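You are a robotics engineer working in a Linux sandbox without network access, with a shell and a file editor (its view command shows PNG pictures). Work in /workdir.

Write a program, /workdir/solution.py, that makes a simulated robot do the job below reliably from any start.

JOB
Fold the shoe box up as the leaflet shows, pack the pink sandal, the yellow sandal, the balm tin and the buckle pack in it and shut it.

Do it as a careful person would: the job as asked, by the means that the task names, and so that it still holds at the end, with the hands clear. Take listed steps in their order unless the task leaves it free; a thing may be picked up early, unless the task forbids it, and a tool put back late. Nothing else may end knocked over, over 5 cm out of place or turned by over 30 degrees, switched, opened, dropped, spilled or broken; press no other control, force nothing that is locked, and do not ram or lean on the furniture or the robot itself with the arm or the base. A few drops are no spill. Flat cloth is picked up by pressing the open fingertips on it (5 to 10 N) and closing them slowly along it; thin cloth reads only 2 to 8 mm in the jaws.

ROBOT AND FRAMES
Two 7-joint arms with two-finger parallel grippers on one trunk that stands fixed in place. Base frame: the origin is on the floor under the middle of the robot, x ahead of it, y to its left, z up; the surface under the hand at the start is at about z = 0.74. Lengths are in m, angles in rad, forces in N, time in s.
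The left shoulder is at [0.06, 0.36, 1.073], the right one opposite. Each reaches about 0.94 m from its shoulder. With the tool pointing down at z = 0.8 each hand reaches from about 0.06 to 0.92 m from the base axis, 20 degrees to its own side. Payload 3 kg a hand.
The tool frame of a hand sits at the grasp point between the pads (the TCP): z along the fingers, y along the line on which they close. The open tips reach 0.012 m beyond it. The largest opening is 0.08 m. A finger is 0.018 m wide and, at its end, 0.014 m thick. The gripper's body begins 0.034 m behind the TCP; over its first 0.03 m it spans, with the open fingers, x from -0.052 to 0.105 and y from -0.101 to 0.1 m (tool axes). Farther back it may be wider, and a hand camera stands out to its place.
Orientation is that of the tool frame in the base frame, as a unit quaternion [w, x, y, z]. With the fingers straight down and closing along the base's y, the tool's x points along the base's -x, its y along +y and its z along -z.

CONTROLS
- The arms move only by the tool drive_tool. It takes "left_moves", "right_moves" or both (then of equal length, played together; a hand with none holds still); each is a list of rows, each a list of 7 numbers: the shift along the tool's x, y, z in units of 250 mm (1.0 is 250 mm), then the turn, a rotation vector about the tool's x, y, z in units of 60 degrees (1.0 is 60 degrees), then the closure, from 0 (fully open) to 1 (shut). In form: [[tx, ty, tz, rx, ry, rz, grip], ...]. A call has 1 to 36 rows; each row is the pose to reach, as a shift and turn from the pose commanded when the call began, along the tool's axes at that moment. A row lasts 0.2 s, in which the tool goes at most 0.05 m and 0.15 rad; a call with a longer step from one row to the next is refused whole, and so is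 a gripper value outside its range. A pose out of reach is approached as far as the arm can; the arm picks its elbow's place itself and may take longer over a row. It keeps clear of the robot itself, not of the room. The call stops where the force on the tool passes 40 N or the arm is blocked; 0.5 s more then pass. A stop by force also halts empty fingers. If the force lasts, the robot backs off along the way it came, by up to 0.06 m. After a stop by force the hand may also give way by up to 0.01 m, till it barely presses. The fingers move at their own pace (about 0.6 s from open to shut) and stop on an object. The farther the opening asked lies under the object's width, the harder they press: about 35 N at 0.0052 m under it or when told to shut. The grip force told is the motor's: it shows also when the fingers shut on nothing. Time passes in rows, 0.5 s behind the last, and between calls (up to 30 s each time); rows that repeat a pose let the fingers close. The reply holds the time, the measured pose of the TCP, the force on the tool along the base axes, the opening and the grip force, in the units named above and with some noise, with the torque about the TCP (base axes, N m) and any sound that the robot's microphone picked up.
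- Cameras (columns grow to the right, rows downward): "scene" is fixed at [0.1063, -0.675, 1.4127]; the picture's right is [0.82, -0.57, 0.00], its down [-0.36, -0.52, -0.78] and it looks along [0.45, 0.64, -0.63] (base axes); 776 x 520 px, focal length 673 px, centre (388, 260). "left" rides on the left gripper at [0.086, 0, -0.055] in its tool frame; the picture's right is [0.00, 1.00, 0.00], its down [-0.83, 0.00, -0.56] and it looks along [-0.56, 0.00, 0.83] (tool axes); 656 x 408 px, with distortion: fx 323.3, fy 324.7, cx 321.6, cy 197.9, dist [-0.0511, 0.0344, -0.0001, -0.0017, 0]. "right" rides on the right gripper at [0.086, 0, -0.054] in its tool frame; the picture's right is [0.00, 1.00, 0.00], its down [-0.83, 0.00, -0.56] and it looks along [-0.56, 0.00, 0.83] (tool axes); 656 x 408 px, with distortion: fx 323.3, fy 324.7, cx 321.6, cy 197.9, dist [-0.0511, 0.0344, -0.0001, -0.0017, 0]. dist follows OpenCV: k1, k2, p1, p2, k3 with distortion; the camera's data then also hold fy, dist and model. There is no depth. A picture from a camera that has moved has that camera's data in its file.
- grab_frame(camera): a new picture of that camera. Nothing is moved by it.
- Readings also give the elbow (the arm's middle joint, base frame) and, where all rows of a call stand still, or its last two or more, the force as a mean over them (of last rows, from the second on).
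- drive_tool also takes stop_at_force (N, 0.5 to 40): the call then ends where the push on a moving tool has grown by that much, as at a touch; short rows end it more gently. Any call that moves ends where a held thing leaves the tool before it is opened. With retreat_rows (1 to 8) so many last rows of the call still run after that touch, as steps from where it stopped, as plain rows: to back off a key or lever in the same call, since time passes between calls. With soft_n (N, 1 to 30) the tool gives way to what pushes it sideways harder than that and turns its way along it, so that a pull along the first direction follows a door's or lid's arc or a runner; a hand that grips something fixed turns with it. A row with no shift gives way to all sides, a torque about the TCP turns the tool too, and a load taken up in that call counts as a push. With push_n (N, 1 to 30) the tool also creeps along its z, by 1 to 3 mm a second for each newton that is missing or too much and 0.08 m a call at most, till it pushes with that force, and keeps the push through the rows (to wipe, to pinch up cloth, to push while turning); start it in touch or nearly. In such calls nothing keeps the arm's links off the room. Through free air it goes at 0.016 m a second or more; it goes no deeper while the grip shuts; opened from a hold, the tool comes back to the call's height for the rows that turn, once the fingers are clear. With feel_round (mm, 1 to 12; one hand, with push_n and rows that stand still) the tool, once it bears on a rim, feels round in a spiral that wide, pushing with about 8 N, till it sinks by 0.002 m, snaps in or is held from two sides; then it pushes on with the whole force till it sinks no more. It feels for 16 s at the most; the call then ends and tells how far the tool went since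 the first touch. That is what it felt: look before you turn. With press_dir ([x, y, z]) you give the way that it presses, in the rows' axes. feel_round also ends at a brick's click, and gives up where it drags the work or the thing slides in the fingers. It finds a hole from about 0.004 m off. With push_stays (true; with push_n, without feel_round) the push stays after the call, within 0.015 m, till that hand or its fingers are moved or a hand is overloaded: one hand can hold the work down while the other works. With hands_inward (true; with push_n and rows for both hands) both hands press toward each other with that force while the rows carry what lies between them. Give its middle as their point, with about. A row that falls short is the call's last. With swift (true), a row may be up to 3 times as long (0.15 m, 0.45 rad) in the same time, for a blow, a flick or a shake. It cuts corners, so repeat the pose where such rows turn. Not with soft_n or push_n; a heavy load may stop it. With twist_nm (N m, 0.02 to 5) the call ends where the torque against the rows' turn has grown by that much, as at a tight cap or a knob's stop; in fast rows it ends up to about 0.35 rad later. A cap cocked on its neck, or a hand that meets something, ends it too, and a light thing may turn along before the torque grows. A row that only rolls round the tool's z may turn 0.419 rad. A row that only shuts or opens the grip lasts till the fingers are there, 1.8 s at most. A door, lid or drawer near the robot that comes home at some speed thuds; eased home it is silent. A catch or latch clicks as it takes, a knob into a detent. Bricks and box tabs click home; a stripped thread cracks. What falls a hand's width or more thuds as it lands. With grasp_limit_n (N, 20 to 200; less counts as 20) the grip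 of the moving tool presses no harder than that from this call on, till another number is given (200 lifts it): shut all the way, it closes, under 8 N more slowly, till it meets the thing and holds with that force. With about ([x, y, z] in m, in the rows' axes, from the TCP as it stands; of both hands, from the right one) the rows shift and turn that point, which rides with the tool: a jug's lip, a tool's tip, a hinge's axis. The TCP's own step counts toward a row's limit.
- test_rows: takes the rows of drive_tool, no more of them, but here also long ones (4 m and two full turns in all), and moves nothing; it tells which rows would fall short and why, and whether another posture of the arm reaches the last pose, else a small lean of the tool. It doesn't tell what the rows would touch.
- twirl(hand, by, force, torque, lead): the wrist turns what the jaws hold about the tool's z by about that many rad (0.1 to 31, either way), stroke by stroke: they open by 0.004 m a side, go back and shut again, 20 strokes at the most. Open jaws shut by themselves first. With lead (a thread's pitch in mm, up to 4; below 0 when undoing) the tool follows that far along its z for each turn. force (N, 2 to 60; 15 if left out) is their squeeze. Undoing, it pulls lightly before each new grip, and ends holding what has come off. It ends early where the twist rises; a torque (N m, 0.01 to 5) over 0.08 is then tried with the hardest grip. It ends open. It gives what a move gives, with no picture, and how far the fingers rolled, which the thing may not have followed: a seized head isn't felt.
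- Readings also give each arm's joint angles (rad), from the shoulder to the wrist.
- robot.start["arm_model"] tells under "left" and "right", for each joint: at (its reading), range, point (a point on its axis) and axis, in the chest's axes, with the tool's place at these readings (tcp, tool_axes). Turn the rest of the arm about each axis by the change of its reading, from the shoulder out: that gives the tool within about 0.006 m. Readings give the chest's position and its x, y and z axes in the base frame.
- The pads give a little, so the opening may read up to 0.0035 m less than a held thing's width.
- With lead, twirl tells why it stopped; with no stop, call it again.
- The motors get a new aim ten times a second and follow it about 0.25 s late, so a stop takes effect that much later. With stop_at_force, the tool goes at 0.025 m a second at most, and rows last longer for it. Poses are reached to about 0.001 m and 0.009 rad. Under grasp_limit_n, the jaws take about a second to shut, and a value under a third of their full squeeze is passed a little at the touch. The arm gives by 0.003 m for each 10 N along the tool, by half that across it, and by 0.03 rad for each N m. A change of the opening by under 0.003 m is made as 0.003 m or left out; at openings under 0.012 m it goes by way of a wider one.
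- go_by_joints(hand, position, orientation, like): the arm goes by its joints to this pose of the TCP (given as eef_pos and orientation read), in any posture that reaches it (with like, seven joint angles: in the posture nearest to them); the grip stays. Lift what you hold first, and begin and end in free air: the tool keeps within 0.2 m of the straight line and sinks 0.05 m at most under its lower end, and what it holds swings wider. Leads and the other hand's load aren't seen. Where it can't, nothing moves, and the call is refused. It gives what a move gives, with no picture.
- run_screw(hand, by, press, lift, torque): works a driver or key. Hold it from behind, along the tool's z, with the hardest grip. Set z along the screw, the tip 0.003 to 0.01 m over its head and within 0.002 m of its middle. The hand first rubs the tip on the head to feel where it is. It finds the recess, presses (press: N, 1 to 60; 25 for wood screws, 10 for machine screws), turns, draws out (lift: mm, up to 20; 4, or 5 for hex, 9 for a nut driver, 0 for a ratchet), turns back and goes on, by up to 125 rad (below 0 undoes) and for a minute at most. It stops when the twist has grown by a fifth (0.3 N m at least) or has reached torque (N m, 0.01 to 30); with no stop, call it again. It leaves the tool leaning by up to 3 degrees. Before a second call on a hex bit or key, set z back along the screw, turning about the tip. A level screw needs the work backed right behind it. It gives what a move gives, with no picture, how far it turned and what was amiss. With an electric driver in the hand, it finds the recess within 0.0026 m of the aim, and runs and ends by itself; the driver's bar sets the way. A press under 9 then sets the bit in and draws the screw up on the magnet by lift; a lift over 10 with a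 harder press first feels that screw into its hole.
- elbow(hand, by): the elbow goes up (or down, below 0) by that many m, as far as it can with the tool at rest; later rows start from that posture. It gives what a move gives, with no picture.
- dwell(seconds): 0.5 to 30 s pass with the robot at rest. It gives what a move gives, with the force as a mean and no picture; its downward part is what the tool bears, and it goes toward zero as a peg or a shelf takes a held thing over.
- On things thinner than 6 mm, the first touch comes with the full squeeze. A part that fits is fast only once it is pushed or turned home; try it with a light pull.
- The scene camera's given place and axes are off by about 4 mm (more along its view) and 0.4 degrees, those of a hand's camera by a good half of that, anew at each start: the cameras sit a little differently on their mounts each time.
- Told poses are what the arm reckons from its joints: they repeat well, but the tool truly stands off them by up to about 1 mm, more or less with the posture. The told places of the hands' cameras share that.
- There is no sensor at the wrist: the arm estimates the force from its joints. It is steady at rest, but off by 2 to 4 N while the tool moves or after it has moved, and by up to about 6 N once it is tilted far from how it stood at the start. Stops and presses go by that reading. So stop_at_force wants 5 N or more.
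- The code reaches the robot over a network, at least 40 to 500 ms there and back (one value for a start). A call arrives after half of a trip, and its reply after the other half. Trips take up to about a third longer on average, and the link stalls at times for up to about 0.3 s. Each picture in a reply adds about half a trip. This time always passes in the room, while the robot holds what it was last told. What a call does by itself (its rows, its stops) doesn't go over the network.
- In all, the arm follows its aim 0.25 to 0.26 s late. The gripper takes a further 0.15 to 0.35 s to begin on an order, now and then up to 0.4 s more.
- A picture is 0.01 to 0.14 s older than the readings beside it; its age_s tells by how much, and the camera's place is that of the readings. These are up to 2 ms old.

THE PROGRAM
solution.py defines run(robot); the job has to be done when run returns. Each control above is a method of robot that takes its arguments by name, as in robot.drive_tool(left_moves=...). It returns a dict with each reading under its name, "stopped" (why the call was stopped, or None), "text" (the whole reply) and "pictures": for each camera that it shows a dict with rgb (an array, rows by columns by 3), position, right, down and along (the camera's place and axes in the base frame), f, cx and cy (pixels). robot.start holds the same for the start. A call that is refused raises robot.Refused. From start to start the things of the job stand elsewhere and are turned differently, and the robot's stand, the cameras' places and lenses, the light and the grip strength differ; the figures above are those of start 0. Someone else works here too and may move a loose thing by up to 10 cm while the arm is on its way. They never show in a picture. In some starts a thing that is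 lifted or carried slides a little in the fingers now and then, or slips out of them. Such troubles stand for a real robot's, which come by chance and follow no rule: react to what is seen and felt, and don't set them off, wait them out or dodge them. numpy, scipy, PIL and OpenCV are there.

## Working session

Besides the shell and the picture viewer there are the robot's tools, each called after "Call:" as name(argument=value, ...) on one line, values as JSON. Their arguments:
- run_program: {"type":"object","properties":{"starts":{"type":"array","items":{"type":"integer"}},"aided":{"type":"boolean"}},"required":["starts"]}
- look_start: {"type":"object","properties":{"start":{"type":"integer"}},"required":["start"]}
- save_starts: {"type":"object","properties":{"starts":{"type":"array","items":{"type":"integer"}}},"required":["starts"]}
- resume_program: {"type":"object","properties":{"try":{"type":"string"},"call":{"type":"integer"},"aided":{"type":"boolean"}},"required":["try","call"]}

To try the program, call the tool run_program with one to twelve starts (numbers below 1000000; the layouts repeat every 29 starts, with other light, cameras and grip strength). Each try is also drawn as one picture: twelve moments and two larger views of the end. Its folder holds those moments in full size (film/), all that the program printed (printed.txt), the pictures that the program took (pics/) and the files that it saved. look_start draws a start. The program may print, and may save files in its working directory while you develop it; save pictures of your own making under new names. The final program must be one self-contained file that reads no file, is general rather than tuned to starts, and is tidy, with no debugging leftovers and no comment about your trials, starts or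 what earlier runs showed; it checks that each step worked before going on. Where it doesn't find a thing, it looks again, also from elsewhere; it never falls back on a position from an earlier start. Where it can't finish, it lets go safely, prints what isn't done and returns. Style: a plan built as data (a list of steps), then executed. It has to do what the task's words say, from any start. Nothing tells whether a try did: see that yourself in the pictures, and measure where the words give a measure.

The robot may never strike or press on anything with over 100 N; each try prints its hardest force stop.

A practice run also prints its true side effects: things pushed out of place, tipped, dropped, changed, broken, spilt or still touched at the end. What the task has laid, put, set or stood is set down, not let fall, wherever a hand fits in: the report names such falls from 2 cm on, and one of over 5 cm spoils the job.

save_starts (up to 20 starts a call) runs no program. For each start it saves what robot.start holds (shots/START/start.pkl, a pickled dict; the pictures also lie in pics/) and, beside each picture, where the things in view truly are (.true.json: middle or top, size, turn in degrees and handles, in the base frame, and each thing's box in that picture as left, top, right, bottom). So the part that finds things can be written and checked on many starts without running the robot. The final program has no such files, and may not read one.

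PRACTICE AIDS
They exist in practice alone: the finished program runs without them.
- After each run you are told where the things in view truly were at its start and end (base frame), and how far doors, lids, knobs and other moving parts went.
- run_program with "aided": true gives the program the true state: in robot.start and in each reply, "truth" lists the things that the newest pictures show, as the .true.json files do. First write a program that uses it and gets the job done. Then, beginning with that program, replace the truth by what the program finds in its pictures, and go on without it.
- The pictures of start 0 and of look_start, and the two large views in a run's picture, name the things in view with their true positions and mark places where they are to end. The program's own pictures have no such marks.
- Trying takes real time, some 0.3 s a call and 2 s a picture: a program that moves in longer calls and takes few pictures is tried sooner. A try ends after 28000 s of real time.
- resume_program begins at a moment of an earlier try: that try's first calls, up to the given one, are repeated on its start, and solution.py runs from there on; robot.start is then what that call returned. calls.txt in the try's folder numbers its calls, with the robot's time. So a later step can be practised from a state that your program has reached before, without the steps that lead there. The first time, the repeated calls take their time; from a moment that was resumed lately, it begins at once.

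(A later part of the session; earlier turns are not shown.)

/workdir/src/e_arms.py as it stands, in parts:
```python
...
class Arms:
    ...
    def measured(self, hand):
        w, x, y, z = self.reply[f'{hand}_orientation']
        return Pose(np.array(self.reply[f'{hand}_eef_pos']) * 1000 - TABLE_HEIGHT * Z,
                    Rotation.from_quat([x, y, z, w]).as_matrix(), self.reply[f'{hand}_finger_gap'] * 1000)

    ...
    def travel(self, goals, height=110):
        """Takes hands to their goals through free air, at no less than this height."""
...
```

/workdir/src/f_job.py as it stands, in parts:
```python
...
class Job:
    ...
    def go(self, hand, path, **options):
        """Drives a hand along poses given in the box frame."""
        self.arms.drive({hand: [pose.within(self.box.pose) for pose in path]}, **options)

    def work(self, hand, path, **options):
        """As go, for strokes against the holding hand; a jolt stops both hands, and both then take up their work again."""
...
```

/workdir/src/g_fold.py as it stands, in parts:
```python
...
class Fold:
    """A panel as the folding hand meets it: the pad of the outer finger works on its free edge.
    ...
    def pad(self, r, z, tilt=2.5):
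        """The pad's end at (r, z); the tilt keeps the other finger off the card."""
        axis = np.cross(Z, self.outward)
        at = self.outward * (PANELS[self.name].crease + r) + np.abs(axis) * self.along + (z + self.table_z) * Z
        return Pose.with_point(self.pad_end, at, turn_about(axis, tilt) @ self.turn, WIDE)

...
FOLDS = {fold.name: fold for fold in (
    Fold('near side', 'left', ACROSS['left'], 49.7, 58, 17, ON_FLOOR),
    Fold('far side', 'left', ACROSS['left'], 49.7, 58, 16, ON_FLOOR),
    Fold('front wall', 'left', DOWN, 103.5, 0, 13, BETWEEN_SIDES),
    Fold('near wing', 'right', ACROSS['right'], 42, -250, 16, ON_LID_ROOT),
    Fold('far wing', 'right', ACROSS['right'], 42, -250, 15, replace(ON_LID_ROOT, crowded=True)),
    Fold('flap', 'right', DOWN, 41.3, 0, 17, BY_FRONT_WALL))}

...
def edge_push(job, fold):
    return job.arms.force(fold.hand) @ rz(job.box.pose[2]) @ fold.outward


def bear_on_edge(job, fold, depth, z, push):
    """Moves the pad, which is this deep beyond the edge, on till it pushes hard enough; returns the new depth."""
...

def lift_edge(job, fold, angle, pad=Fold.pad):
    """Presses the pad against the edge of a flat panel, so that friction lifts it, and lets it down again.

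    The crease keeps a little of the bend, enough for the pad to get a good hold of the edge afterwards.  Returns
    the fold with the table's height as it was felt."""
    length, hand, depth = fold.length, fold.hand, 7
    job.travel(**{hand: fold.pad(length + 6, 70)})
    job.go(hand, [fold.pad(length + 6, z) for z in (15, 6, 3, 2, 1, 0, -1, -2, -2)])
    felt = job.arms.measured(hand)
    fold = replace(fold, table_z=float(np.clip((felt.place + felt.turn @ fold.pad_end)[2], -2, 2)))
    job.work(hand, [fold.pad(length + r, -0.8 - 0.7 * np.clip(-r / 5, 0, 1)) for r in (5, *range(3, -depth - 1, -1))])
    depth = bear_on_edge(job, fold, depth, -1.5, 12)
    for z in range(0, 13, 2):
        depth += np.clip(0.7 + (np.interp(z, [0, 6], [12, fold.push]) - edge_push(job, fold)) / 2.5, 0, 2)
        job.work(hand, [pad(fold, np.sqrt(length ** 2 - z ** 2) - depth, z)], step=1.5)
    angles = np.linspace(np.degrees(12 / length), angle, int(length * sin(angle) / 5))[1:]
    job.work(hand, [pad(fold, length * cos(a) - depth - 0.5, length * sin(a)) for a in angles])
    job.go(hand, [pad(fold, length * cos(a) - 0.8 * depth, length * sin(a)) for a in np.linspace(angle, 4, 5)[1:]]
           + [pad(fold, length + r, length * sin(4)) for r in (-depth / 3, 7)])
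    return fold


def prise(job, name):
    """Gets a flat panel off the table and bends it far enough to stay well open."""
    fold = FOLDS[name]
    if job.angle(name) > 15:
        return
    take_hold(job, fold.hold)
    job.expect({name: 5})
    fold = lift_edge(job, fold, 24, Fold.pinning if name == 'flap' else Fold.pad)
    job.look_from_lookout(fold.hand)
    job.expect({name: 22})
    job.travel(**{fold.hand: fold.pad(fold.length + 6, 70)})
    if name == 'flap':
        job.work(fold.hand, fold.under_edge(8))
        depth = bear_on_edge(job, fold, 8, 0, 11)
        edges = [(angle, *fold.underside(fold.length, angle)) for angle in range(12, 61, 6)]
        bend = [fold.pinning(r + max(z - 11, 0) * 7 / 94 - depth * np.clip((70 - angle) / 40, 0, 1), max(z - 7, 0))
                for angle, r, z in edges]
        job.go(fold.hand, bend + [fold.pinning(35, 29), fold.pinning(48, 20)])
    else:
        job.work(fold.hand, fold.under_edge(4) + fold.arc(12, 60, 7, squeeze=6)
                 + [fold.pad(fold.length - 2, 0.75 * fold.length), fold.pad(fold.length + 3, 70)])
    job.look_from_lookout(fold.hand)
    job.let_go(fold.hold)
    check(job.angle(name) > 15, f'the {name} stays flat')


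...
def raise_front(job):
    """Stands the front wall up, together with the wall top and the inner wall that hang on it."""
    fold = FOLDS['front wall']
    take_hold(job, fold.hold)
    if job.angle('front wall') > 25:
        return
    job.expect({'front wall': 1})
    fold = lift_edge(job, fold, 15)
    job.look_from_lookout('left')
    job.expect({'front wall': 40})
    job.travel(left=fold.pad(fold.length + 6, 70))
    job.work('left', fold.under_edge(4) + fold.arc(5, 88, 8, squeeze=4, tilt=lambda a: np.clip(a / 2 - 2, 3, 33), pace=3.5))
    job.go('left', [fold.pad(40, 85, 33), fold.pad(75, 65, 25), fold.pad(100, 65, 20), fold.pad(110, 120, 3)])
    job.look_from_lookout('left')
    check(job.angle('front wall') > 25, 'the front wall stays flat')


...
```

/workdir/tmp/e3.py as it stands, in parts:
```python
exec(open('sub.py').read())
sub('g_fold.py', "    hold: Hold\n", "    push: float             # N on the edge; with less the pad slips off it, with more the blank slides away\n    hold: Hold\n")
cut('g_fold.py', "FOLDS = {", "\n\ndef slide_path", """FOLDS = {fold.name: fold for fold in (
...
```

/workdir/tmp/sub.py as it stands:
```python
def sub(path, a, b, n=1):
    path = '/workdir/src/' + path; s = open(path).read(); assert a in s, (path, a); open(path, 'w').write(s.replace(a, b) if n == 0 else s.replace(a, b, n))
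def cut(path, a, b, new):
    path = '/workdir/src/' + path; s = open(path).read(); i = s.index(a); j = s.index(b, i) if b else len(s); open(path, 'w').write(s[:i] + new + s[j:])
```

```bash
cd /workdir/tmp; cat > e.py <<'EOF'
from sub import *
cut('g_fold.py', 'def lift_edge(', 'def prise(', '''def lift_edge(job, fold, heights, pad=Fold.pad):
    """Presses the pad against the edge of a flat panel, so that friction lifts it, and lets it down gently.

    Each time the crease keeps a little of the bend, which gives the pad a better hold for the next height.
    Returns the fold with the table's height as it was felt."""
    length, hand, depth = fold.length, fold.hand, 7

    def at(z):
        return pad(fold, np.sqrt(length ** 2 - z ** 2) - depth, z)

    job.travel(**{hand: fold.pad(length + 6, 70)})
    job.go(hand, [fold.pad(length + 6, z) for z in (15, 6, 3, 2, 1, 0, -1, -2, -2)])
    felt = job.arms.measured(hand)
    fold = replace(fold, table_z=float(np.clip((felt.place + felt.turn @ fold.pad_end)[2], -2, 2)))
    for height in heights:
        depth = max(7, depth - 3)
        job.work(hand, [fold.pad(length + r, -1) for r in (5, *np.arange(3, -depth, -1), -depth)])
        depth = bear_on_edge(job, fold, depth, -1, fold.push)
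        for z in range(3, min(height, 12) + 1, 3):
            depth += np.clip(0.7 + (fold.push - edge_push(job, fold)) / 2.5, 0, 2)
            job.work(hand, [at(z)], step=1.5)
        job.work(hand, [at(z) for z in (*range(z, height, 3), *range(height, 3, -3))]
                 + [pad(fold, length - depth + back, 2.8) for back in (1, 2, 3, 4, 6, 8, 11, depth + 5)])
    return fold


''')
sub('g_fold.py', "lift_edge(job, fold, 24, Fold.pinning", "lift_edge(job, fold, (6, 20), Fold.pinning")
sub('g_fold.py', "lift_edge(job, fold, 15)", "lift_edge(job, fold, [27])")
sub('g_fold.py', "49.7, 58, 17, ON", "49.7, 58, 11, ON"); sub('g_fold.py', "49.7, 58, 16, ON", "49.7, 58, 11, ON")
sub('g_fold.py', "103.5, 0, 13,", "103.5, 0, 12,"); sub('g_fold.py', "42, -250, 16,", "42, -250, 13,"); sub('g_fold.py', "42, -250, 15,", "42, -250, 13,"); sub('g_fold.py', "41.3, 0, 17,", "41.3, 0, 15,")
EOF
python3 e.py; cd ..
cat src/b_view.py src/d_things.py; sed -n 90,230p src/c_box.py
```

```text
# ---------------------------------------------------------------------------------------------------- pictures

class Chart:
    """A square grid laid over a part of the room's ground plan."""

    def __init__(self, x0, x1, y0, y1, cell):
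        self.corner, self.cell = vec(x0, y0), cell
        self.points = np.dstack(np.meshgrid(np.arange(x0, x1, cell), np.arange(y0, y1, cell)))
        self.shape = self.points.shape[:2]

    @classmethod
    def around(cls, centre, radius, cell):
        return cls(centre[0] - radius, centre[0] + radius, centre[1] - radius, centre[1] + radius, cell)

    def cells(self, points):
        return ((np.asarray(points)[..., :2] - self.corner) / self.cell).astype(np.float32)

    def paint(self, polygons, margin=0):
        mask = np.zeros(self.shape, np.uint8)
        for polygon in polygons:
            cv2.fillPoly(mask, [np.round(self.cells(polygon) * 16).astype(np.int32)], 1, shift=4)
        return self.distance(mask) <= margin if margin else mask > 0

    def distance(self, mask):
        """How far each cell lies from the mask."""
        return cv2.distanceTransform((mask == 0).astype(np.uint8), cv2.DIST_L2, 5) * self.cell

    def read(self, layer, points):
        return sample(layer, self.cells(points))


def sample(image, pixels):
    """The image's values at an array of (column, row); zero outside it."""
    flat = pixels.reshape(-1, pixels.shape[-2], 2).astype(np.float32)
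    values = cv2.remap(np.asarray(image, np.float32), flat, None, cv2.INTER_LINEAR)
    return values.reshape(pixels.shape[:-1] + image.shape[2:])


@dataclass
class Camera:
    """What has been learnt of a camera: its error on the mount (shift, turn) and the table's tint in it."""
    mount: np.ndarray
    tint: np.ndarray = None


class View:
    """One picture of a hand camera, with its colours told relative to the table's."""

    def __init__(self, camera, picture):
        self.camera = camera
        self.told_place = np.array(picture['position']) * 1000 - TABLE_HEIGHT * Z
        self.told_axes = np.array([picture['right'], picture['down'], picture['along']])
        self.focus = vec(picture['f'], picture['fy'])
        self.centre = vec(picture['cx'], picture['cy'])
        self.distortion = picture['dist']
        rgb = cv2.GaussianBlur(picture['rgb'].astype(np.float32), (0, 0), 0.8)
        self.light = np.log(rgb.mean(2) + 4)
        self.green_over_red = rgb[..., 1] - rgb[..., 0]
        tint = np.log((rgb[..., [0, 2]] + 4) / (rgb[..., [1]] + 4))
        if camera.tint is None:
            warm = (tint[..., 0] > -0.1) & (tint[..., 0] - tint[..., 1] > 0.15) & (rgb[..., 1] > 60)
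            camera.tint = np.median(tint[warm], axis=0)
        red, blue = np.moveaxis(tint - camera.tint, 2, 0)
        self.teal = red < -0.35
        self.table = (np.hypot(red, blue) < 0.09) & (blue < 0.06) & (rgb[..., 1] > 25)
        white = np.clip(blue / 0.16, -0.5, 1) * (red > -0.17) * (red < 0.2) * (rgb[..., 1] > 20)
        ground = (self.table | self.teal).astype(np.float32) + 1e-3
        ground_light = cv2.blur(self.light * ground, (151, 151)) / cv2.blur(ground, (151, 151))
        self.colours = {
            'pink': np.clip(np.minimum(red / 0.25, blue / 0.15), 0, 1),
            'yellow': np.clip((-blue - 0.2 - 1.5 * np.maximum(red, 0)) / 0.3, 0, 1),
            'white': white,
            'cream': (np.clip((self.light - ground_light) / 0.3, -0.3, 1) - white) * (np.abs(red) < 0.2) * (blue > -0.2),
        }

    def frame(self):
        shift, turn = np.split(self.camera.mount, 2)
        return self.told_place + shift @ self.told_axes, turn_about(turn, 1) @ self.told_axes

    def project(self, points):
        """Pixels of points in the room; points that are out of sight go far off the picture."""
        place, axes = self.frame()
        local = (points - place) @ axes.T
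        x, y = np.moveaxis(local[..., :2] / np.maximum(local[..., 2:], 1), -1, 0)
        k1, k2, p1, p2, k3 = self.distortion
        r2 = np.minimum(x * x + y * y, 2.5)
        radial = 1 + r2 * (k1 + r2 * (k2 + r2 * k3))
        bent = np.stack([x * radial + 2 * p1 * x * y + p2 * (r2 + 2 * x * x),
                         y * radial + 2 * p2 * x * y + p1 * (r2 + 2 * y * y)], -1)
        return np.where((r2 < 2.5)[..., None], bent * self.focus + self.centre, -1000)

    def charted(self, layer, chart, height=0):
        """A layer of the picture, laid out on the chart as if all it shows lay at this height."""
        return sample(layer, self.project(np.dstack([chart.points, np.full(chart.shape, height)])))

    def shadow(self, points, height=0):
        """The places at this height that lie in line with the points and the camera."""
        place = self.frame()[0]
        stretch = (place[2] - height) / np.maximum(place[2] - points[..., 2:], 15)
        return place[:2] + (points[..., :2] - place[:2]) * stretch


# ---------------------------------------------------------------------------------------------------- the things

@dataclass
class Shape:
    """How a thing looks, in its own frame: x along it, z up from the table."""
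    size: tuple         # length, width, height
    level: float        # the height at which most of its colour lies
    turns: int          # how many headings a search has to try
    enough: float       # the likeness from which on a find is believed
    patches: dict       # for each of its colours polygons in space, each with its strength in that colour

    def footprint(self, pose):
        return placed(pose, rectangle(-0.5, 0.5, -0.5, 0.5) * self.size[:2])


def ribbon(points, across, strength=1.0):
    return [(vec(a, b, b + across, a + across), strength) for a, b in zip(points, points[1:])]


def sandal_shape(colour):
    half_turn = np.linspace(0, 180, 8)
    middle_strap = [vec(-7, -3 + 17.5 * cos(a), 8 + 25 * sin(a)) for a in half_turn]
    toe_strap = [vec(22, -1 + 21 * cos(a), 8 + 19 * sin(a)) for a in half_turn]
    patches = ribbon(middle_strap, 15 * X) + ribbon(toe_strap, 18 * X)
    for radius in (15, 17.5):
        heel = [vec(-43 - radius * sin(a), -3 + radius * cos(a), 28) for a in half_turn]
        patches += ribbon([heel[0] + 20 * X, *heel, heel[-1] + 20 * X], 11 * Z)
    for y in (13, -19):
        patches += ribbon([vec(-35, y, 8), vec(-35, y, 28)], 12 * X)
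    sole = [(-61, -3), (-55, 9), (-42, 15), (-8, 14), (24, 22), (42, 20), (55, 11), (61, -1),
            (55, -13), (42, -21), (22, -24), (-8, -21), (-42, -21), (-55, -15), (-61, -3)]
    rim = ribbon([vec(x, y, 4) for x, y in sole], 4 * Z, 0.5)
    return Shape((122, 48, 39), 25, 24, 0.7, {colour: rim + patches})


def tin_shape():
    rim, label = (vec(*[(radius * cos(a), radius * sin(a), 21) for a in range(0, 360, 15)]) for radius in (24, 20.5))
    return Shape((48, 48, 21), 21, 1, 0.58, {'white': [(rim, 1.0), (label, 0.3)], 'cream': [(rim, -0.7), (label, 0.8)]})


def pack_shape():
    faces = [(rectangle(-25.5, 25.5, -16.5, 16.5), 1.0), (rectangle(-14.5, -3.5, 0, 12), 0.2), (rectangle(3.5, 14.5, 0, 12), 0.2)]
    patches = [(np.c_[corners, [22] * 4], strength) for corners, strength in faces]
    return Shape((52, 34, 22), 22, 24, 0.7, {'white': patches})


SHAPES = {'pink sandal': sandal_shape('pink'), 'yellow sandal': sandal_shape('yellow'),
          'balm tin': tin_shape(), 'buckle pack': pack_shape()}
RIVALS = {'balm tin': 'buckle pack', 'buckle pack': 'balm tin'}


def drawn(shape, colour, pose, chart, view=None):
    """One colour of the shape on a chart at its level, as the view would show it or as seen from straight above."""
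    image = np.zeros(chart.shape, np.float32)
    corners = placed(pose, np.vstack([polygon for polygon, _ in shape.patches[colour]]))
    cells = np.round(chart.cells(view.shadow(corners, shape.level) if view else corners) * 16).astype(np.int32)
    for polygon, strength in shape.patches[colour]:
        cv2.fillConvexPoly(image, cells[:len(polygon)], strength, shift=4)
        cells = cells[len(polygon):]
    return cv2.GaussianBlur(image, (0, 0), 1.5 / chart.cell)


def seen(shape, colour, chart, view):
    return cv2.GaussianBlur(view.charted(view.colours[colour], chart, shape.level), (0, 0), 0.9 / chart.cell)


def match(shape, view, pose):
    """Refines a thing's pose in a view; also gives the likeness, at most 1."""
    chart = Chart.around(pose, shape.size[0] * 0.5 + 35, 0.8)
    plain = 'white' in shape.patches
    window = chart.paint([shape.footprint(pose)], 9 if plain else 30)
    layers = {colour: seen(shape, colour, chart, view)[window] for colour in shape.patches}

    def likeness(colour, values):
        a, b = (layer - layer.mean() for layer in (layers[colour], drawn(shape, colour, values, chart, view)[window]))
        return (a @ b) / np.sqrt((a @ a + 0.002 * a.size) * (b @ b) + 1e-9)

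    pose, lowest = descend(lambda values: -np.mean([likeness(colour, values) for colour in layers]),
                           pose, (3, 3, 6 * (shape.turns > 1)), 4)
    distance = chart.distance(chart.paint([shape.footprint(pose)]))
    standing_free = view.charted(view.table | view.teal, chart, shape.level)[(distance > 8) & (distance < 22)].mean()
    return pose, -lowest * min(1, standing_free + (0.2 if plain else 0.35))


def candidates(shape, view, chart, count):
    """The likeliest poses of a shape within the chart, each with its likeness."""
    patch = Chart.around((0, 0), shape.size[0] * 0.55 + 6, chart.cell)
    area = patch.shape[0] * patch.shape[1]
    yaws = np.arange(shape.turns) * 360 / shape.turns
    scores = [0] * shape.turns
    for colour in shape.patches:
        layer = seen(shape, colour, chart, view)
        mean, square = (cv2.matchTemplate(image, np.ones(patch.shape, np.float32), cv2.TM_CCORR) for image in (layer, layer ** 2))
        spread = np.sqrt(np.maximum(square - mean ** 2 / area, 0) + 0.002 * area)
        for k, yaw in enumerate(yaws):
            template = drawn(shape, colour, (0, 0, yaw), patch)
            template -= template.mean()
            scores[k] += cv2.matchTemplate(layer, template / np.linalg.norm(template), cv2.TM_CCORR) / spread
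    guesses = []
    for _ in range(count):
        k, row, column = np.unravel_index(np.argmax(scores), np.shape(scores))
        guesses.append((*(chart.corner + ((column, row) + patch.cells((0, 0))) * chart.cell), yaws[k]))
        cv2.circle(scores[k], (int(column), int(row)), int(30 / chart.cell), -1, -1)
    return [match(shape, view, pose) for pose in guesses]


def spot(name, views, chart, leniency=0):
    """The pose of a thing within the chart, or None; what looks more like its rival does not count."""
    found = [(pose, likeness, view) for view in views for pose, likeness in candidates(SHAPES[name], view, chart, 4)]
    for pose, likeness, view in sorted(found, key=lambda candidate: -candidate[1]):
        if likeness > SHAPES[name].enough - leniency:
            if name not in RIVALS or likeness > candidates(SHAPES[RIVALS[name]], view, Chart.around(pose, 50, 2), 1)[0][1]:
                return pose
    return None


# ---------------------------------------------------------------------------------------------------- the table

ROOM = Chart(100, 1000, -700, 700, 2)
REACH = 770
SHOULDER = {'left': vec(60, 360), 'right': vec(60, -360)}
KEEP_CLEAR = [rectangle(-182, 182, -285, 165), rectangle(-115, 115, -338, 200), rectangle(-40, 40, -450, 290)]
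NEEDS_TABLE = vec((-170, 52), (-158, -248))
NEEDS_ROOM = vec((160, 150), (205, 90), (205, 40), (205, -10), (205, -60), (205, -110), (192, -215), (192, -280))


class Table:
    """The table top as a survey shows it: its near edge, what stands on it for good, and where it is bare."""

    def __init__(self, views, covered):
        x, y = np.moveaxis(ROOM.points, 2, 0)
        seen = np.max([view.charted(view.table, ROOM) for view in views], axis=0) > 0.5
        seen = cv2.morphologyEx(seen.astype(np.uint8), cv2.MORPH_CLOSE, np.ones((2, 2), np.uint8))
        seen = cv2.morphologyEx(seen, cv2.MORPH_OPEN, np.ones((5, 5), np.uint8)) > 0
        self.edge = np.percentile(x[0, seen[np.abs(y[:, 0]) < 450].argmax(1)], 30)
        ground = (seen | ROOM.paint(covered, 6)) & (x >= self.edge)
        fixed = (~ground & (x > self.edge + 10) & (y < 460)).astype(np.uint8)
        fixed = cv2.morphologyEx(fixed, cv2.MORPH_OPEN, np.ones((11, 11), np.uint8)) > 0
        self.room = ROOM.distance(fixed) - ROOM.distance(~fixed)
        self.inland = ROOM.distance(fixed | (x < self.edge) | (~ground & (y >= 460)))
        self.leaflet_x = x[fixed & (x > self.edge + 250) & (np.abs(y) < 300)].min()

    def margin(self, pose):
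        """The room to spare for the hands, between the table's edge and the leaflet, with the blank at this pose."""
        return min(placed(pose, NEEDS_TABLE)[:, 0].min() - self.edge, ROOM.read(self.room, placed(pose, NEEDS_ROOM)).min())

    def work_pose(self, obstacles, cramped_y):
        """The best pose of the blank for folding it, sparing the obstacles (polygons) where that costs little.

        On a table close to the robot the blank belongs at cramped_y, away from the shoulder of the folding arm."""
        def merit(pose):
            in_the_way = sum(overlap(polygon, work_zone(pose)) for polygon in obstacles)
            return (min(self.margin(pose), 12) - 2 * in_the_way - 0.25 * abs(pose[2]) - 0.02 * abs(pose[0] - 500)
                    - 0.2 * abs(pose[1] - np.interp(pose[0], [375, 420], [cramped_y, 80])))

        return vec(*max(((x, y, yaw) for x in np.arange(self.edge + 160, self.edge + 290, 4)
                         for y in range(48, 113, 8) for yaw in range(-8, 9, 2)), key=merit))


def work_zone(pose):
    return [placed(pose, polygon) for polygon in KEEP_CLEAR]


def overlap(polygon, others):
    """Whether a convex polygon meets any of the other convex polygons."""
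    return any(cv2.intersectConvexConvex(np.float32(polygon), np.float32(other))[0] > 0 for other in others)
        frames = {None: (rz(self.pose[2]), vec(*self.pose[:2], 0))}
        for name, panel in PANELS.items():
            turn, shift = frames[panel.parent]
            if self.angles[name]:
                fold = turn_about((panel.outward[1], -panel.outward[0], 0), self.angles[name])
                pivot = panel.outward * panel.crease + HALF_CARD * Z
                turn, shift = turn @ fold, shift + turn @ (pivot - fold @ pivot)
            frames[name] = turn, shift
        del frames[None]
        return frames

    def polygons(self):
        return [PANELS[name].outline @ turn[:, :2].T + HALF_CARD * turn[:, 2] + shift
                for name, (turn, shift) in self.frames().items()]

    def marks(self, eye, offsets=0):
        """The edge marks in the room, each on that face of the card which looks toward the eye."""
        flat = MARK_PLACE + offsets
        points = np.empty_like(flat)
        for name, (turn, shift) in self.frames().items():
            facing = np.sign((eye - shift) @ turn[:, 2] - HALF_CARD)
            points[MARKS_OF[name]] = (flat[MARKS_OF[name]] + facing * HALF_CARD * Z) @ turn.T + shift
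        return points

    def hides(self, eye, points):
        """Which of the points some panel hides from the eye."""
        hidden = np.zeros(len(points), bool)
        for name, (turn, shift) in self.frames().items():
            start, ends = (eye - shift) @ turn - HALF_CARD * Z, (points - shift) @ turn - HALF_CARD * Z
            behind = np.flatnonzero(ends[:, 2] * np.sign(start[2]) < -0.5)
            crossings = ends[behind] + (start - ends[behind]) * (ends[behind, 2:] / (ends[behind, 2:] - start[2]))
            outline = PANELS[name].outline.astype(np.float32)
            hidden[behind] |= np.array([cv2.pointPolygonTest(outline, (u, v), True) > -2 for u, v, _ in crossings], bool)
        return hidden


class Silhouette:
    """Compares the card seen in some views with the outline that a guess of the box would have in them."""

    def __init__(self, views, chart, leaflet_x=np.inf):
        self.chart, self.layers = chart, []
        for view in views:
            eye = view.frame()[0]
            nearness = eye[2] ** 2 / (eye[2] ** 2 + ((chart.points - eye[:2]) ** 2).sum(2))
            teal = view.charted(view.teal, chart) * nearness * (chart.points[..., 0] < leaflet_x)
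            table = view.charted(view.table, chart) * nearness
            self.layers.append((view, teal.sum(), table - teal))

    def mismatch(self, box):
        """The area in which guess and pictures disagree, as a share of the card that is seen."""
        polygons = box.polygons()
        wrong = sum(seen + layer[self.chart.paint([view.shadow(polygon) for polygon in polygons])].sum()
                    for view, seen, layer in self.layers)
        return wrong / (1 + sum(seen for _, seen, _ in self.layers))

    def fit(self, box, names, step):
        values, _ = descend(lambda values: self.mismatch(box.varied(names, values)), box.values(names),
                            [step, step, step / 4] + [8] * len(names), int(np.log2(step)) + 1)
        return box.varied(names, values)

    def scan(self, box, name):
        """The best angle of one crease over its whole range; a tie goes to the angle expected."""
        guesses = [box.varied([name], [*box.pose, angle]) for angle in range(-40 if 'ear' in name else 0, 140, 5)]
        return min(guesses, key=lambda guess: self.mismatch(guess) + 2e-5 * abs(guess.angles[name] - box.angles[name]))


def find_edges(view, box, reach):
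    """Where the card's colour ends, within reach (pixels) of each visible mark: marks, pixels and normals."""
    eye = view.frame()[0]
    points = box.marks(eye)
    pixels = view.project(points)
    along = view.project(box.marks(eye, MARK_ALONG)) - pixels
    normals = along[:, ::-1] * (1, -1) / (np.linalg.norm(along, axis=1, keepdims=True) + 1e-9)
    spread = ((view.project(box.marks(eye, MARK_OUT)) - pixels) * normals).sum(1)
    normals *= np.sign(spread)[:, None]
    steps = np.arange(-reach - 2, reach + 2.1, 0.5)
    lines = pixels[:, None] + steps[:, None] * normals[:, None]
    colour, teal = sample(view.green_over_red, lines), sample(view.teal, lines)
    inside = sample(np.ones_like(view.light), lines).min(1) > 0.99
    drop = (colour[:, :-4] - colour[:, 4:]) / (np.abs(colour[:, :-4]) + 25)
    slope = (colour[:, :-4] - colour[:, 4:]) * (teal[:, :-4] > 0.5) * (drop > 0.2)
    best = (slope * np.exp(-0.5 * (steps[2:-2] / reach) ** 2))[:, 1:-1].argmax(1) + 1
    before, peak, after = (np.take_along_axis(colour[:, :-4] - colour[:, 4:], best[:, None] + k, 1)[:, 0] for k in (-1, 0, 1))
    offset = steps[2:-2][best] + 0.25 * np.clip((after - before) / np.maximum(2 * peak - before - after, 1e-3), -2, 2)
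    found = inside & (slope[np.arange(len(best)), best] > 0) & (np.abs(spread) > 0.2)
    found &= np.isin(MARK_CREASE, [''] + [name for name, angle in box.angles.items() if angle > 45])
    found &= ~box.hides(eye, points) & ~box.hides(eye, box.marks(eye, -3 * MARK_OUT))
    return np.flatnonzero(found), (pixels + offset[:, None] * normals)[found], normals[found]


def fit_edges(views, box, names=(), cameras=()):
    """Fits the pose, the named creases and the cameras' mounts to the card's cut edges; counts the marks met."""
    start = np.r_[box.values(names), *(camera.mount for camera in cameras)]
    prior = np.r_[box.values(names), np.zeros(6 * len(cameras))]
    doubt = np.r_[5, 5, 2, [4] * len(names), [0.7, 0.7, 0.7, 0.08, 0.08, 0.08] * len(cameras)]

    def adopt(values):
        for k, camera in enumerate(cameras):
            camera.mount = values[3 + len(names) + 6 * k:][:6].copy()
        return box.varied(names, values)

    def misses(values):
        guess = adopt(values)
        return [((view.project(guess.marks(view.frame()[0])[marks]) - pixels) * normals).sum(1)
                for view, (marks, pixels, normals) in zip(views, edges)]

    def residuals(values):
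        miss = np.concatenate(misses(values))
        return np.r_[np.sign(miss) * softness * np.sqrt(np.log1p((miss / softness) ** 2)), (values - prior) / doubt]

    for reach, softness in ((10, 3.0), (5, 1.2), (3, 0.6)):
        edges = [find_edges(view, adopt(start), reach) for view in views]
        start = least_squares(residuals, start, x_scale=doubt, max_nfev=8).x
    met = np.concatenate([marks[np.abs(miss) < 1.5] for (marks, _, _), miss in zip(edges, misses(start))])
    return adopt(start), met


def find_blank(views):
    """The flat blank, looked for all over the table; None if there is too little card in sight."""
    chart = Chart(100, 1000, -650, 650, 4)
    teal = np.max([view.charted(view.teal, chart) for view in views], axis=0) > 0.5
    count, labels, stats, _ = cv2.connectedComponentsWithStats(teal.astype(np.uint8))
    if count < 2 or stats[1:, cv2.CC_STAT_AREA].max() * chart.cell ** 2 < 70000:
        return None
    middle = chart.points[labels == 1 + stats[1:, cv2.CC_STAT_AREA].argmax()].mean(0)
    silhouette = Silhouette(views, chart)
    guesses = [Box((*placed((*middle, yaw), (0, 60)), yaw)) for yaw in range(-180, 180, 15)]
    fits = [silhouette.fit(guess, [], 8) for guess in sorted(guesses, key=silhouette.mismatch)[:4]]
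    return fit_edges(views, min(fits, key=silhouette.mismatch))[0]


def track_box(views, box, moved, locked, leaflet_x):
    """Follows the box into new views; the creases named in moved may stand at any angle, those in locked stay."""
    silhouette = Silhouette(views, Chart.around(placed(box.pose, (0, -60)), 450, 3), leaflet_x)
    box = silhouette.fit(box, [], 16)
    for _ in range(2 if moved else 0):
        for name in moved:
            box = silhouette.scan(box, name)
        box = silhouette.fit(box, moved, 4)
    box, met = fit_edges(views, box, [name for name in PANELS if (name in moved or box.angles[name]) and name not in locked])
    return box, met, silhouette.mismatch(box)
```

```bash
cd /workdir; cat tmp/inbox.py tmp/lib.py tmp/seg.sh tmp/multi.py; grep -E "^(2[0-6]) @|peek.*(set|over|parted)|^>>" runs/083_start5/notes.txt | tail -32 | cut -c1-200
```

```text
exec(open('/workdir/tmp/lib.py').read())
for a in sys.argv[1:]:
    run, i = a.split(':'); S = pickle.load(open(sorted(glob.glob(f'/workdir/runs/{run}*'), key=len)[0] + '/shots.pkl', 'rb'))
    for i in i.split(','):
        T = {t['name']: t for t in S[int(i)]['truth']}; b = T.get('shoe box')
        if not b: print('no box'); continue
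        fr = (*(np.array(b['centre'][:2]) * 1000), b['yaw'] - 180)
        print(run, i, ' | '.join(f"{n[:4]} {seen_from(fr, np.array(T[n]['centre']) * 1000 - 740 * Z)} {wrap(T[n]['yaw'] - fr[2]):.0f} t{T[n].get('tilt')}" for n in SHAPES if n in T))
import glob, pickle, cv2, numpy as np, sys
S = {}
exec(''.join(open(p).read() for p in sorted(glob.glob('/workdir/src/[a-y]_*.py'))).replace('@dataclass', '@dataclass'), globals())
np.set_printoptions(suppress=True, precision=1, linewidth=200)
def load(run):
    d = sorted(glob.glob(f'/workdir/runs/{run}*'), key=len)[0]; S = pickle.load(open(d + '/shots.pkl', 'rb'))
    for s in S: s['pic']['rgb'] = cv2.imdecode(s['pic']['rgb'], 1)
    return S
#!/bin/bash
# seg.sh RUN from to : log lines of calls from..to
awk -v a=$2 -v b=$3 '/^[0-9]+ /{n=$1} n>=a && n<=b && !/^#    !/ && !/ pic /' /workdir/runs/$1*/log.txt | cut -c1-${4:-170}
#!/usr/bin/env python3
# multi.py cols RUN:idx,idx ... -> tmp/a.png
import sys, glob, pickle, cv2, numpy as np
cols = int(sys.argv[1]); ims = []
for a in sys.argv[2:]:
    run, idx = a.split(':'); S = pickle.load(open(sorted(glob.glob(f'/workdir/runs/{run}*'), key=len)[0] + '/shots.pkl', 'rb'))
    for i in map(int, idx.split(',')):
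        im = cv2.imdecode(S[i]['pic']['rgb'], 1)[:, :, ::-1].copy(); im = (255 * (im / 255) ** 0.75).astype(np.uint8)
        cv2.putText(im, f"{run[4:]} {i} {S[i]['cam']} @{S[i]['n']}", (5, 20), 0, 0.6, (0, 0, 255), 2); ims.append(im)
while len(ims) % cols: ims.append(np.zeros_like(ims[0]))
cv2.imwrite('/workdir/tmp/a.png', np.vstack([np.hstack(ims[i:i + cols]) for i in range(0, len(ims), cols)]))
>> prise up the near side: the near side stays flat
>> prise up the near side: the near side stays flat
>> roll the inner wall in till its tabs click: the tabs have not clicked home
20 @468 945s raise the back wall and the lid
21 @485 997s pack the pink sandal
   499 peek72 set pink sandal pink[48.5 -3.8]
   503 peek73 over pink sandal pink[48.5 -3.8]
22 @503 1035s pack the yellow sandal
   521 peek77 set yellow sandal pink[48.5 -3.8] yell[-54.4  -8.8]
   525 peek78 over yellow sandal pink[48.5 -3.8] yell[-54.4  -8.8]
23 @525 1086s make room between the sandals
   532 peek80 parted pink[65.6 -4.3] yell[-65.5  -8.7]
24 @532 1102s pack the balm tin
   547 peek84 set balm tin pink[66.8 -4. ] yell[-68.3 -10.2] balm[ -2.3 -35.4]
   551 peek85 over balm tin pink[66.8 -4. ] yell[-68.3 -10.2] balm[ -2.3 -35.4]
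25 @551 1138s pack the buckle pack
   567 peek89 set buckle pack pink[66.8 -4. ] yell[-68.4  -9.2] balm[ -2.3 -35.4] buck[-3.5 23.8]
   571 peek90 over buckle pack pink[66.8 -4. ] yell[-68.4  -9.2] balm[ -2.3 -35.4] buck[-3.5 23.8]
26 @571 1181s shut the lid
>> shut the lid: a pose is out of reach
>> taking the hands away: a pose is out of reach
>> shut the lid: a pose is out of reach
>> taking the hands away: a pose is out of reach
>> shut the lid: a pose is out of reach
>> taking the hands away: a pose is out of reach
>> shut the lid: a pose is out of reach
>> taking the hands away: a pose is out of reach
>> shut the lid: a pose is out of reach
>> taking the hands away: a pose is out of reach
>> shut the lid: a pose is out of reach
>> taking the hands away: a pose is out of reach
```

```bash
cd /workdir; for d in runs/083_start*; do n=$(basename $d); a=$(grep -E "peek.* (set yellow|parted|over buckle)" $d/notes.txt | sed -E 's/.*peek([0-9]+) .*/\1/' | paste -sd,); python3 tmp/inbox.py $n:$a | sed 's/083_start//; s/ t[0-9.]*//g; s/  */ /g' ; done 2>&1 | cut -c1-170; tail -n 12 runs/083_start26/notes.txt | cut -c1-200
```

```text
0 74 pink [50.9 -2.7 23. ] -88 | yell [-47.6 -10.5 23. ] -89 | balm [159. 282.1 10. ] 168 | buck [ -51.9 -436.9 11. ] -97
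0 78 pink [68. -1.6 23. ] -87 | yell [-63.6 -10.7 23. ] -89 | balm [160. 283. 10.] 168 | buck [ -50.9 -435.9 11. ] -97
0 88 pink [69. -1.6 23. ] -88 | yell [-63.6 -10.7 23. ] -90 | balm [ 2.1 -36.2 13. ] 111 | buck [-1.6 26.1 14. ] -90
12 66 pink [50.1 0.4 23. ] -87 | yell [-51.6 -10.3 23. ] 92 | balm [-77.7 293.5 10. ] -46 | buck [ 43.8 -425.9 11. ] 71
12 69 pink [63.1 -0.3 23. ] -86 | yell [-68.7 -11.4 23. ] 95 | balm [-81.7 293.7 10. ] -46 | buck [ 39.8 -425.7 11. ] 71
12 82 pink [66.1 1.7 23. ] -82 | yell [-68.5 -12.6 23. ] 96 | balm [ 0.8 -35. 13. ] -103 | buck [ 1.9 24.9 14. ] 90
13 71 pink [48.9 -3.3 23. ] 89 | yell [-50.9 -7.6 23. ] 90 | balm [ 21.9 342.4 10. ] 38 | buck [ 89.8 -373.2 11. ] 174
13 74 pink [65.9 -3.8 23. ] 87 | yell [-65. -8.4 23. ] 92 | balm [ 23.9 342.2 10. ] 38 | buck [ 91.8 -373.4 11. ] 174
13 84 pink [65.8 -4.8 23. ] 88 | yell [-68. -8.1 23. ] 91 | balm [ 0. -34.1 13. ] -17 | buck [ 0.3 26.1 14. ] -90
15 98 pink [50.4 -6.4 23. ] -92 | yell [-48.8 -5.6 23. ] -88 | balm [ 78.2 304.5 10. ] 5 | buck [ 109.6 -428.9 11. ] -51
15 101 pink [63.4 -6.7 23. ] -90 | yell [-67.8 -5.6 23. ] -95 | balm [ 74.2 304.3 10. ] 5 | buck [ 105.6 -429.1 11. ] -51
15 111 pink [64.4 -6.6 23. ] -89 | yell [-67.8 -5.6 23. ] -95 | balm [ -1.2 -35.1 13. ] -59 | buck [ 0.7 25.1 14. ] 90
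21 83 pink [49.8 -4.8 23. ] 92 | yell [-49.2 -10.2 23. ] 93 | balm [201.6 206.2 10. ] -38 | buck [ 9.1 -526.9 11. ] 6
21 86 pink [65.9 -5.1 23. ] 86 | yell [-65.2 -10.9 23. ] 93 | balm [202.5 206.3 10. ] -38 | buck [ 10.1 -526.8 11. ] 6
21 96 pink [67. -6. 23.] 87 | yell [-67.2 -11.1 23. ] 92 | balm [ 1. -38.1 13. ] -88 | buck [-0.8 27.1 14. ] 90
22 63 pink [48.9 -4.9 23. ] 91 | yell [-49.2 -9.1 23. ] 91 | balm [155.1 235.3 10. ] -3 | buck [ 111. -401. 11.] -42
22 66 pink [67.8 -6.4 23. ] 84 | yell [-63.3 -8.8 23. ] 93 | balm [163.2 232.4 10. ] -4 | buck [ 108. -403. 11.] -43
22 76 pink [67.8 -6.4 23. ] 85 | yell [-66.3 -8.7 23. ] 92 | balm [ 0.8 -35. 13. ] -63 | buck [-1.1 27.1 14. ] 88
24 63 pink [51.1 -1.4 23. ] -89 | yell [-50.8 -4.7 23. ] -89 | balm [299.3 312.4 10. ] 126 | buck [ 76.1 -367. 11. ] -6
24 66 pink [64.3 -0.7 23. ] -88 | yell [-67.8 -3.9 23. ] -93 | balm [296.4 313.7 10. ] 126 | buck [ 73.2 -365.7 11. ] -6
24 76 pink [64.3 -0.7 23. ] -88 | yell [-67.8 -3.9 23. ] -93 | balm [ 0.3 -35.2 13. ] 72 | buck [-1.2 27.3 14. ] 90
26 84 pink [47.1 -1.4 23. ] 88 | yell [-53.9 -4.9 23. ] -89 | balm [201. 147.1 10. ] -7
26 87 pink [57.1 -2. 23. ] 90 | yell [-70.9 -5.5 23. ] -95 | balm [195. 146.9 10. ] -7
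26 97 pink [58. -2. 23.] 89 | yell [-70.9 -4.2 23. ] -95 | balm [ -4.4 -33.1 13. ] -54 | buck [-2.5 26. 14. ] -90
3 63 pink [51. 0.1 23. ] -88 | yell [-49.1 -6.1 23. ] -89 | balm [ 55.9 339.1 10. ] -91
3 66 pink [64. 0.9 23. ] -85 | yell [-66.1 -4.8 23. ] -96 | balm [ 52.9 339.1 10. ] -91
3 76 pink [64. 0.9 23. ] -85 | yell [-66.1 -4.8 23. ] -96 | balm [ -0.6 -35. 13. ] -150 | buck [ 0.4 24. 14. ] 90
5 77 pink [48.5 -3.8 23. ] 91 | yell [-54.4 -8.8 23. ] 92 | balm [-73.2 285.7 10. ] 81 | buck [ 69.5 -392.4 11. ] -78
5 80 pink [65.6 -4.3 23. ] 87 | yell [-65.5 -8.7 23. ] 93 | balm [-72.2 285.8 10. ] 81 | buck [ 70.5 -392.4 11. ] -78
5 90 pink [66.8 -4. 23. ] 88 | yell [-68.4 -9.2 23. ] 93 | balm [ -2.3 -35.4 13. ] 17 | buck [-3.5 23.8 14. ] -90
   648 peek102 rest 28.6 RF[-1.   1.1  1.8] at [  1.4  90.3 116.8] F[-2.5  1.   1.9] g61.1 box [-0.4  5.1] tilt 0 bw=90.0 lid=61.3 fla=65.3 nw=None fw=98.4
   650 peek103 rest 29.2 RF[-1.2 -2.4  1.8] at [  1.4  82.7 103.9] F[-3.2  4.9  1. ] g61.2 box [-0.3  2.1] tilt 0 bw=87.7 lid=66.4 fla=85.9 nw=None fw=None
   652 peek104 rest 30.0 RF[-2.  -3.5  2.4] at [  1.1  72.6 101.3] F[-2.3  5.9  0. ] g61.2 box [-0.3  2.1] tilt 0 bw=86.9 lid=64.0 fla=109.4 nw=None fw=None
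   654 peek105 rest 25.3 RF[-1.3 -3.2  3.6] at [ 0.5 74.6 92.7] F[-2.3  2.8 -1.3] g61.2 box [-0.3  2.1] tilt 0 bw=88.4 lid=66.3 fla=112.2 nw=None fw=None
   656 peek106 rest 20.9 RF[-1.7 -2.6  4.1] at [ 1.6 75.8 81.4] F[-3.6  2.3 -0.7] g61.2 box [-0.3  2.1] tilt 0 bw=89.0 lid=69.9 fla=114.8 nw=None fw=None
   658 peek107 rest 16.1 RF[-1. -3.  5.] at [ 1.2 77.4 76.7] F[-1.5  4.5 -0.4] g61.2 box [0.7 2.1] tilt 0 bw=89.4 lid=74.2 fla=117.0 nw=None fw=None
   660 peek108 rest 12.1 RF[-1.9 -3.1  7.5] at [ 1.5 78.5 72.8] F[-1.3  4.6 -1.2] g61.4 box [0.7 2.1] tilt 0 bw=90.0 lid=77.4 fla=118.7 nw=None fw=None
   662 peek109 rest 10.4 RF[-5.6 -5.6 14. ] at [ 1.2 79.9 69.8] F[ 1.   5.8 -4.7] g61.4 box [0.7 2.1] tilt 0 bw=90.3 lid=79.0 fla=116.3 nw=None fw=None
   664 peek110 rest 5.2 RF[-0.5 -0.9  4.3] at [  0.6 151.2 107.3] F[-1.8  0.9 -0.9] g61.2 box [0.7 2.1] tilt 0 bw=89.8 lid=84.9 fla=93.7 nw=97.2 fw=98.4
   667 peek111 rest 3.7 RF[-1.8 -3.2 13.8] at [  0.6 150.8 107.4] F[-1.7  1.  -0.9] g61.2 box [0.7 2.1] tilt 0 bw=90.5 lid=85.6 fla=93.8 nw=97.4 fw=98.4
   672 look112 d[0.7 3.1] -0.1 err [0. 1.] -0.5 bw=87 lid=89(88) fla=18(90)
END
```

```bash
cd /workdir; tmp/seg.sh 083_start5 551 578 210; sed -n 570,574p runs/083_start5/calls.txt | cut -c1-250; ls runs/083_start5; cat tmp/kin.py | head -30
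```

```text
#    551 peek85 over balm tin pink[66.8 -4. ] yell[-68.3 -10.2] balm[ -2.3 -35.4]
# 25 @551 1138s pack the buckle pack
552 1140s pack:1553 | l [-0.4 -1.3 213.6] F[0.3 1.1 -0.3] g80.2 | r [3. -278.5 216.4] F[0.7 -1.8 1.2] g79.4
553 1143s pack:1553 | l [0.1 160.7 213.7] F[0.2 0. -0.2] g80.2 | r [3. -278.3 216.4] F[0.3 -2.6 1.1] g79.4
#    554 look86 d[-2.  -0.1] -0.4 err [-0.4 -1.2] 0.3 lid=-0(9)
555 1147s locate:1467 | l [1. 160.5 213.9] F[1. 0.9 0.8] g80.2 | r [78. -390.2 200.9] F[0.4 -2.9 2.5] g79.4
557 1152s pick:1483 | l [1. 160.5 213.9] F[0.3 1.1 0.4] g80.2 | r [75.4 -390.6 120.1] F[-0.7 -0.9 1.6] g79.4
559 1154s pick:1491 | l [1. 160.6 213.8] F[0.4 1.1 0.1] g80.2 | r [76.7 -390.4 37.6] F[-0.2 -2.5 2.1] g54.0
560 1156s pick:1492 | l [1. 160.6 213.8] F[0.6 1.1 0. ] g80.2 | r [76.4 -390. 20. ] F[0.4 -3. 1.3] g54.0
561 1158s jaws:717 | l [1. 160.6 213.8] F[0.5 1.1 0.1] g80.2 | r [76.3 -390.2 20. ] F[0.4 -3. 1.3] g32.7
562 1160s pack:1557 | l [-0.1 270.2 210.2] F[0.2 0.6 -0.1] g80.2 | r [76.4 -390.1 20. ] F[-0.1 -2.5 1.2] g32.7
563 1168s set_down:1505 | l [-0. 269.8 210.3] F[-0.5 1. 0.3] g80.2 | r [-2.3 25.8 39.4] F[-0.8 -2.4 2. ] g32.7
564 1170s set_down:1510 | l [0.1 270. 210.3] F[-0.7 0.9 0. ] g80.2 | r [-2.8 25.8 23. ] F[-1.8 -1.9 4.1] g32.7
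565 1171s jaws:717 | l [0.1 269.9 210.3] F[-0.8 1.1 -0.1] g80.2 | r [-2.8 25.8 23. ] F[-1.7 -2.1 3.6] g39.9
566 1173s set_down:1513 | l [0.2 270. 210.2] F[-0.6 1. 0.1] g80.2 | r [-2.7 26.3 110.1] F[0.1 -3.2 1.3] g39.9
#    567 peek89 set buckle pack pink[66.8 -4. ] yell[-68.4  -9.2] balm[ -2.3 -35.4] buck[-3.5 23.8]
568 1175s pack:1561 | l [0.2 270. 210.2] F[0. 1. -0.3] g80.2 | r [-2.5 25.7 209.7] F[0. -1.4 0.5] g39.9
569 1177s pack:1561 | l [0.1 269.8 210.3] F[0.3 1. 0.2] g80.2 | r [0.7 -280.2 209.6] F[0.8 -1.5 1.1] g79.8
570 1181s PEEK:1708 | l [0.7 0.1 200.3] F[0.1 1.1 1.5] g80.2 | r [0.8 -280. 209.7] F[0.7 -0.9 1.3] g79.8
#    571 peek90 over buckle pack pink[66.8 -4. ] yell[-68.4  -9.2] balm[ -2.3 -35.4] buck[-3.5 23.8]
# 26 @571 1181s shut the lid
572 1182s shut_lid:1391 | l [0.1 -0.7 210.2] F[0.7 1.3 -0.9] g80.2 | r [0.8 -279.9 209.7] F[0.6 -0.8 1. ] g79.8
573 1186s shut_lid:1391 | l [0.1 159.8 209.8] F[0.9 -0.4 -0.5] g80.2 | r [0.5 -279.7 209.8] F[-0.7 -1.5 0.6] g79.8
#    574 look91 d[0.  0.2] 0.1 err [-0.4 -1. ] 0.4 lid=-1(9)
575 1191s shut_lid:1399 | l [0.7 113.6 86.6] F[-1.2 1. 0.7] g60.0 | r [0.9 -339.6 120.7] F[-0.4 0.7 0.8] g58.9
576 1192s shut_lid:1400 | l [1.5 97.2 42.4] F[-1.1 1.8 -0.2] g60.0 | r [1.1 -339.4 120.6] F[-0.1 0.2 0.2] g58.9
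577 1196s shut_lid:1401 | l [1.4 97.4 42.5] F[0.4 1.9 0.1] g60.0 | r [0.5 -99.4 129.3] F[-0.7 -0.5 -0.6] g58.9
#    578 peek92 pushed RF[-0.7 -0.5 -0.6] at [ 1.4 97.4 42.5] F[0.4 1.9 0.1] g60.0 box [-0.6  0.9] tilt 0 bw=86.3 lid=16.4 fla=50.6 nw=98.8 fw=99.0
570 1180.6 s drive_tool
571 1180.9 s grab_frame
572 1182.0 s drive_tool
573 1185.5 s drive_tool
574 1185.8 s grab_frame
calls.txt
film
film.png
log.txt
notes.txt
pics
printed.txt
shots.pkl
solution.py
states.pkl
import pickle, numpy as np
from scipy.spatial.transform import Rotation as R
from scipy.optimize import least_squares
_st = pickle.load(open('/workdir/shots/0/start.pkl', 'rb')); np.set_printoptions(precision=2, suppress=True, linewidth=200)
def fk(h, q):
    M = _st['arm_model'][h]; Rm, t = np.eye(3), np.zeros(3); pts = []; ax = []
    for a, at, p, v in zip(M['axis'], M['at'], M['point'], q):
        r = R.from_rotvec(np.array(a) * (v - at)).as_matrix(); p = np.array(p); pts.append(Rm @ p + t); ax.append(Rm @ a)
        Rm, t = Rm @ r, t + Rm @ (p - r @ p)
    off = np.array((0, 0, 1.073 - .74))
    return (Rm @ np.array(M['tcp']) + t + off) * 1000, Rm @ np.array(M['tool_axes']).T, (np.array(pts) + off) * 1000, np.array(ax)
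RANGE = {h: np.array(_st['arm_model'][h]['range']) for h in ('left', 'right')}
if __name__ == '__main__':
    print(RANGE['left'].T)
    for l, r in [([-0.079, 0.902, 0.738, 2.145, -1.206, 0.251, 0.01], [-2.396, -0.569, 2.84, 2.264, 0.466, 0.403, -1.534]), ([-0.03, 0.785, 0.714, 2.128, -0.747, 0.26, -0.37], [-2.194, -0.529, 2.56, 2.161, 0.522, 0.641, -1.593]),
                 ([1.672, -0.145, -1.251, 3.033, -0.74, 0.208, -0.492], [-0.143, 0.496, 0.483, 2.616, -1.286, 0.099, 0.07])]:
        for h, q in (('left', l), ('right', r)):
            p, T, pts, ax = fk(h, q); print(h, p.round(), 'elbow', pts[3].round(), 'j5', pts[4].round(), 'j6', pts[5].round(), 'j7', pts[6].round(), 'ax6', ax[5])
```

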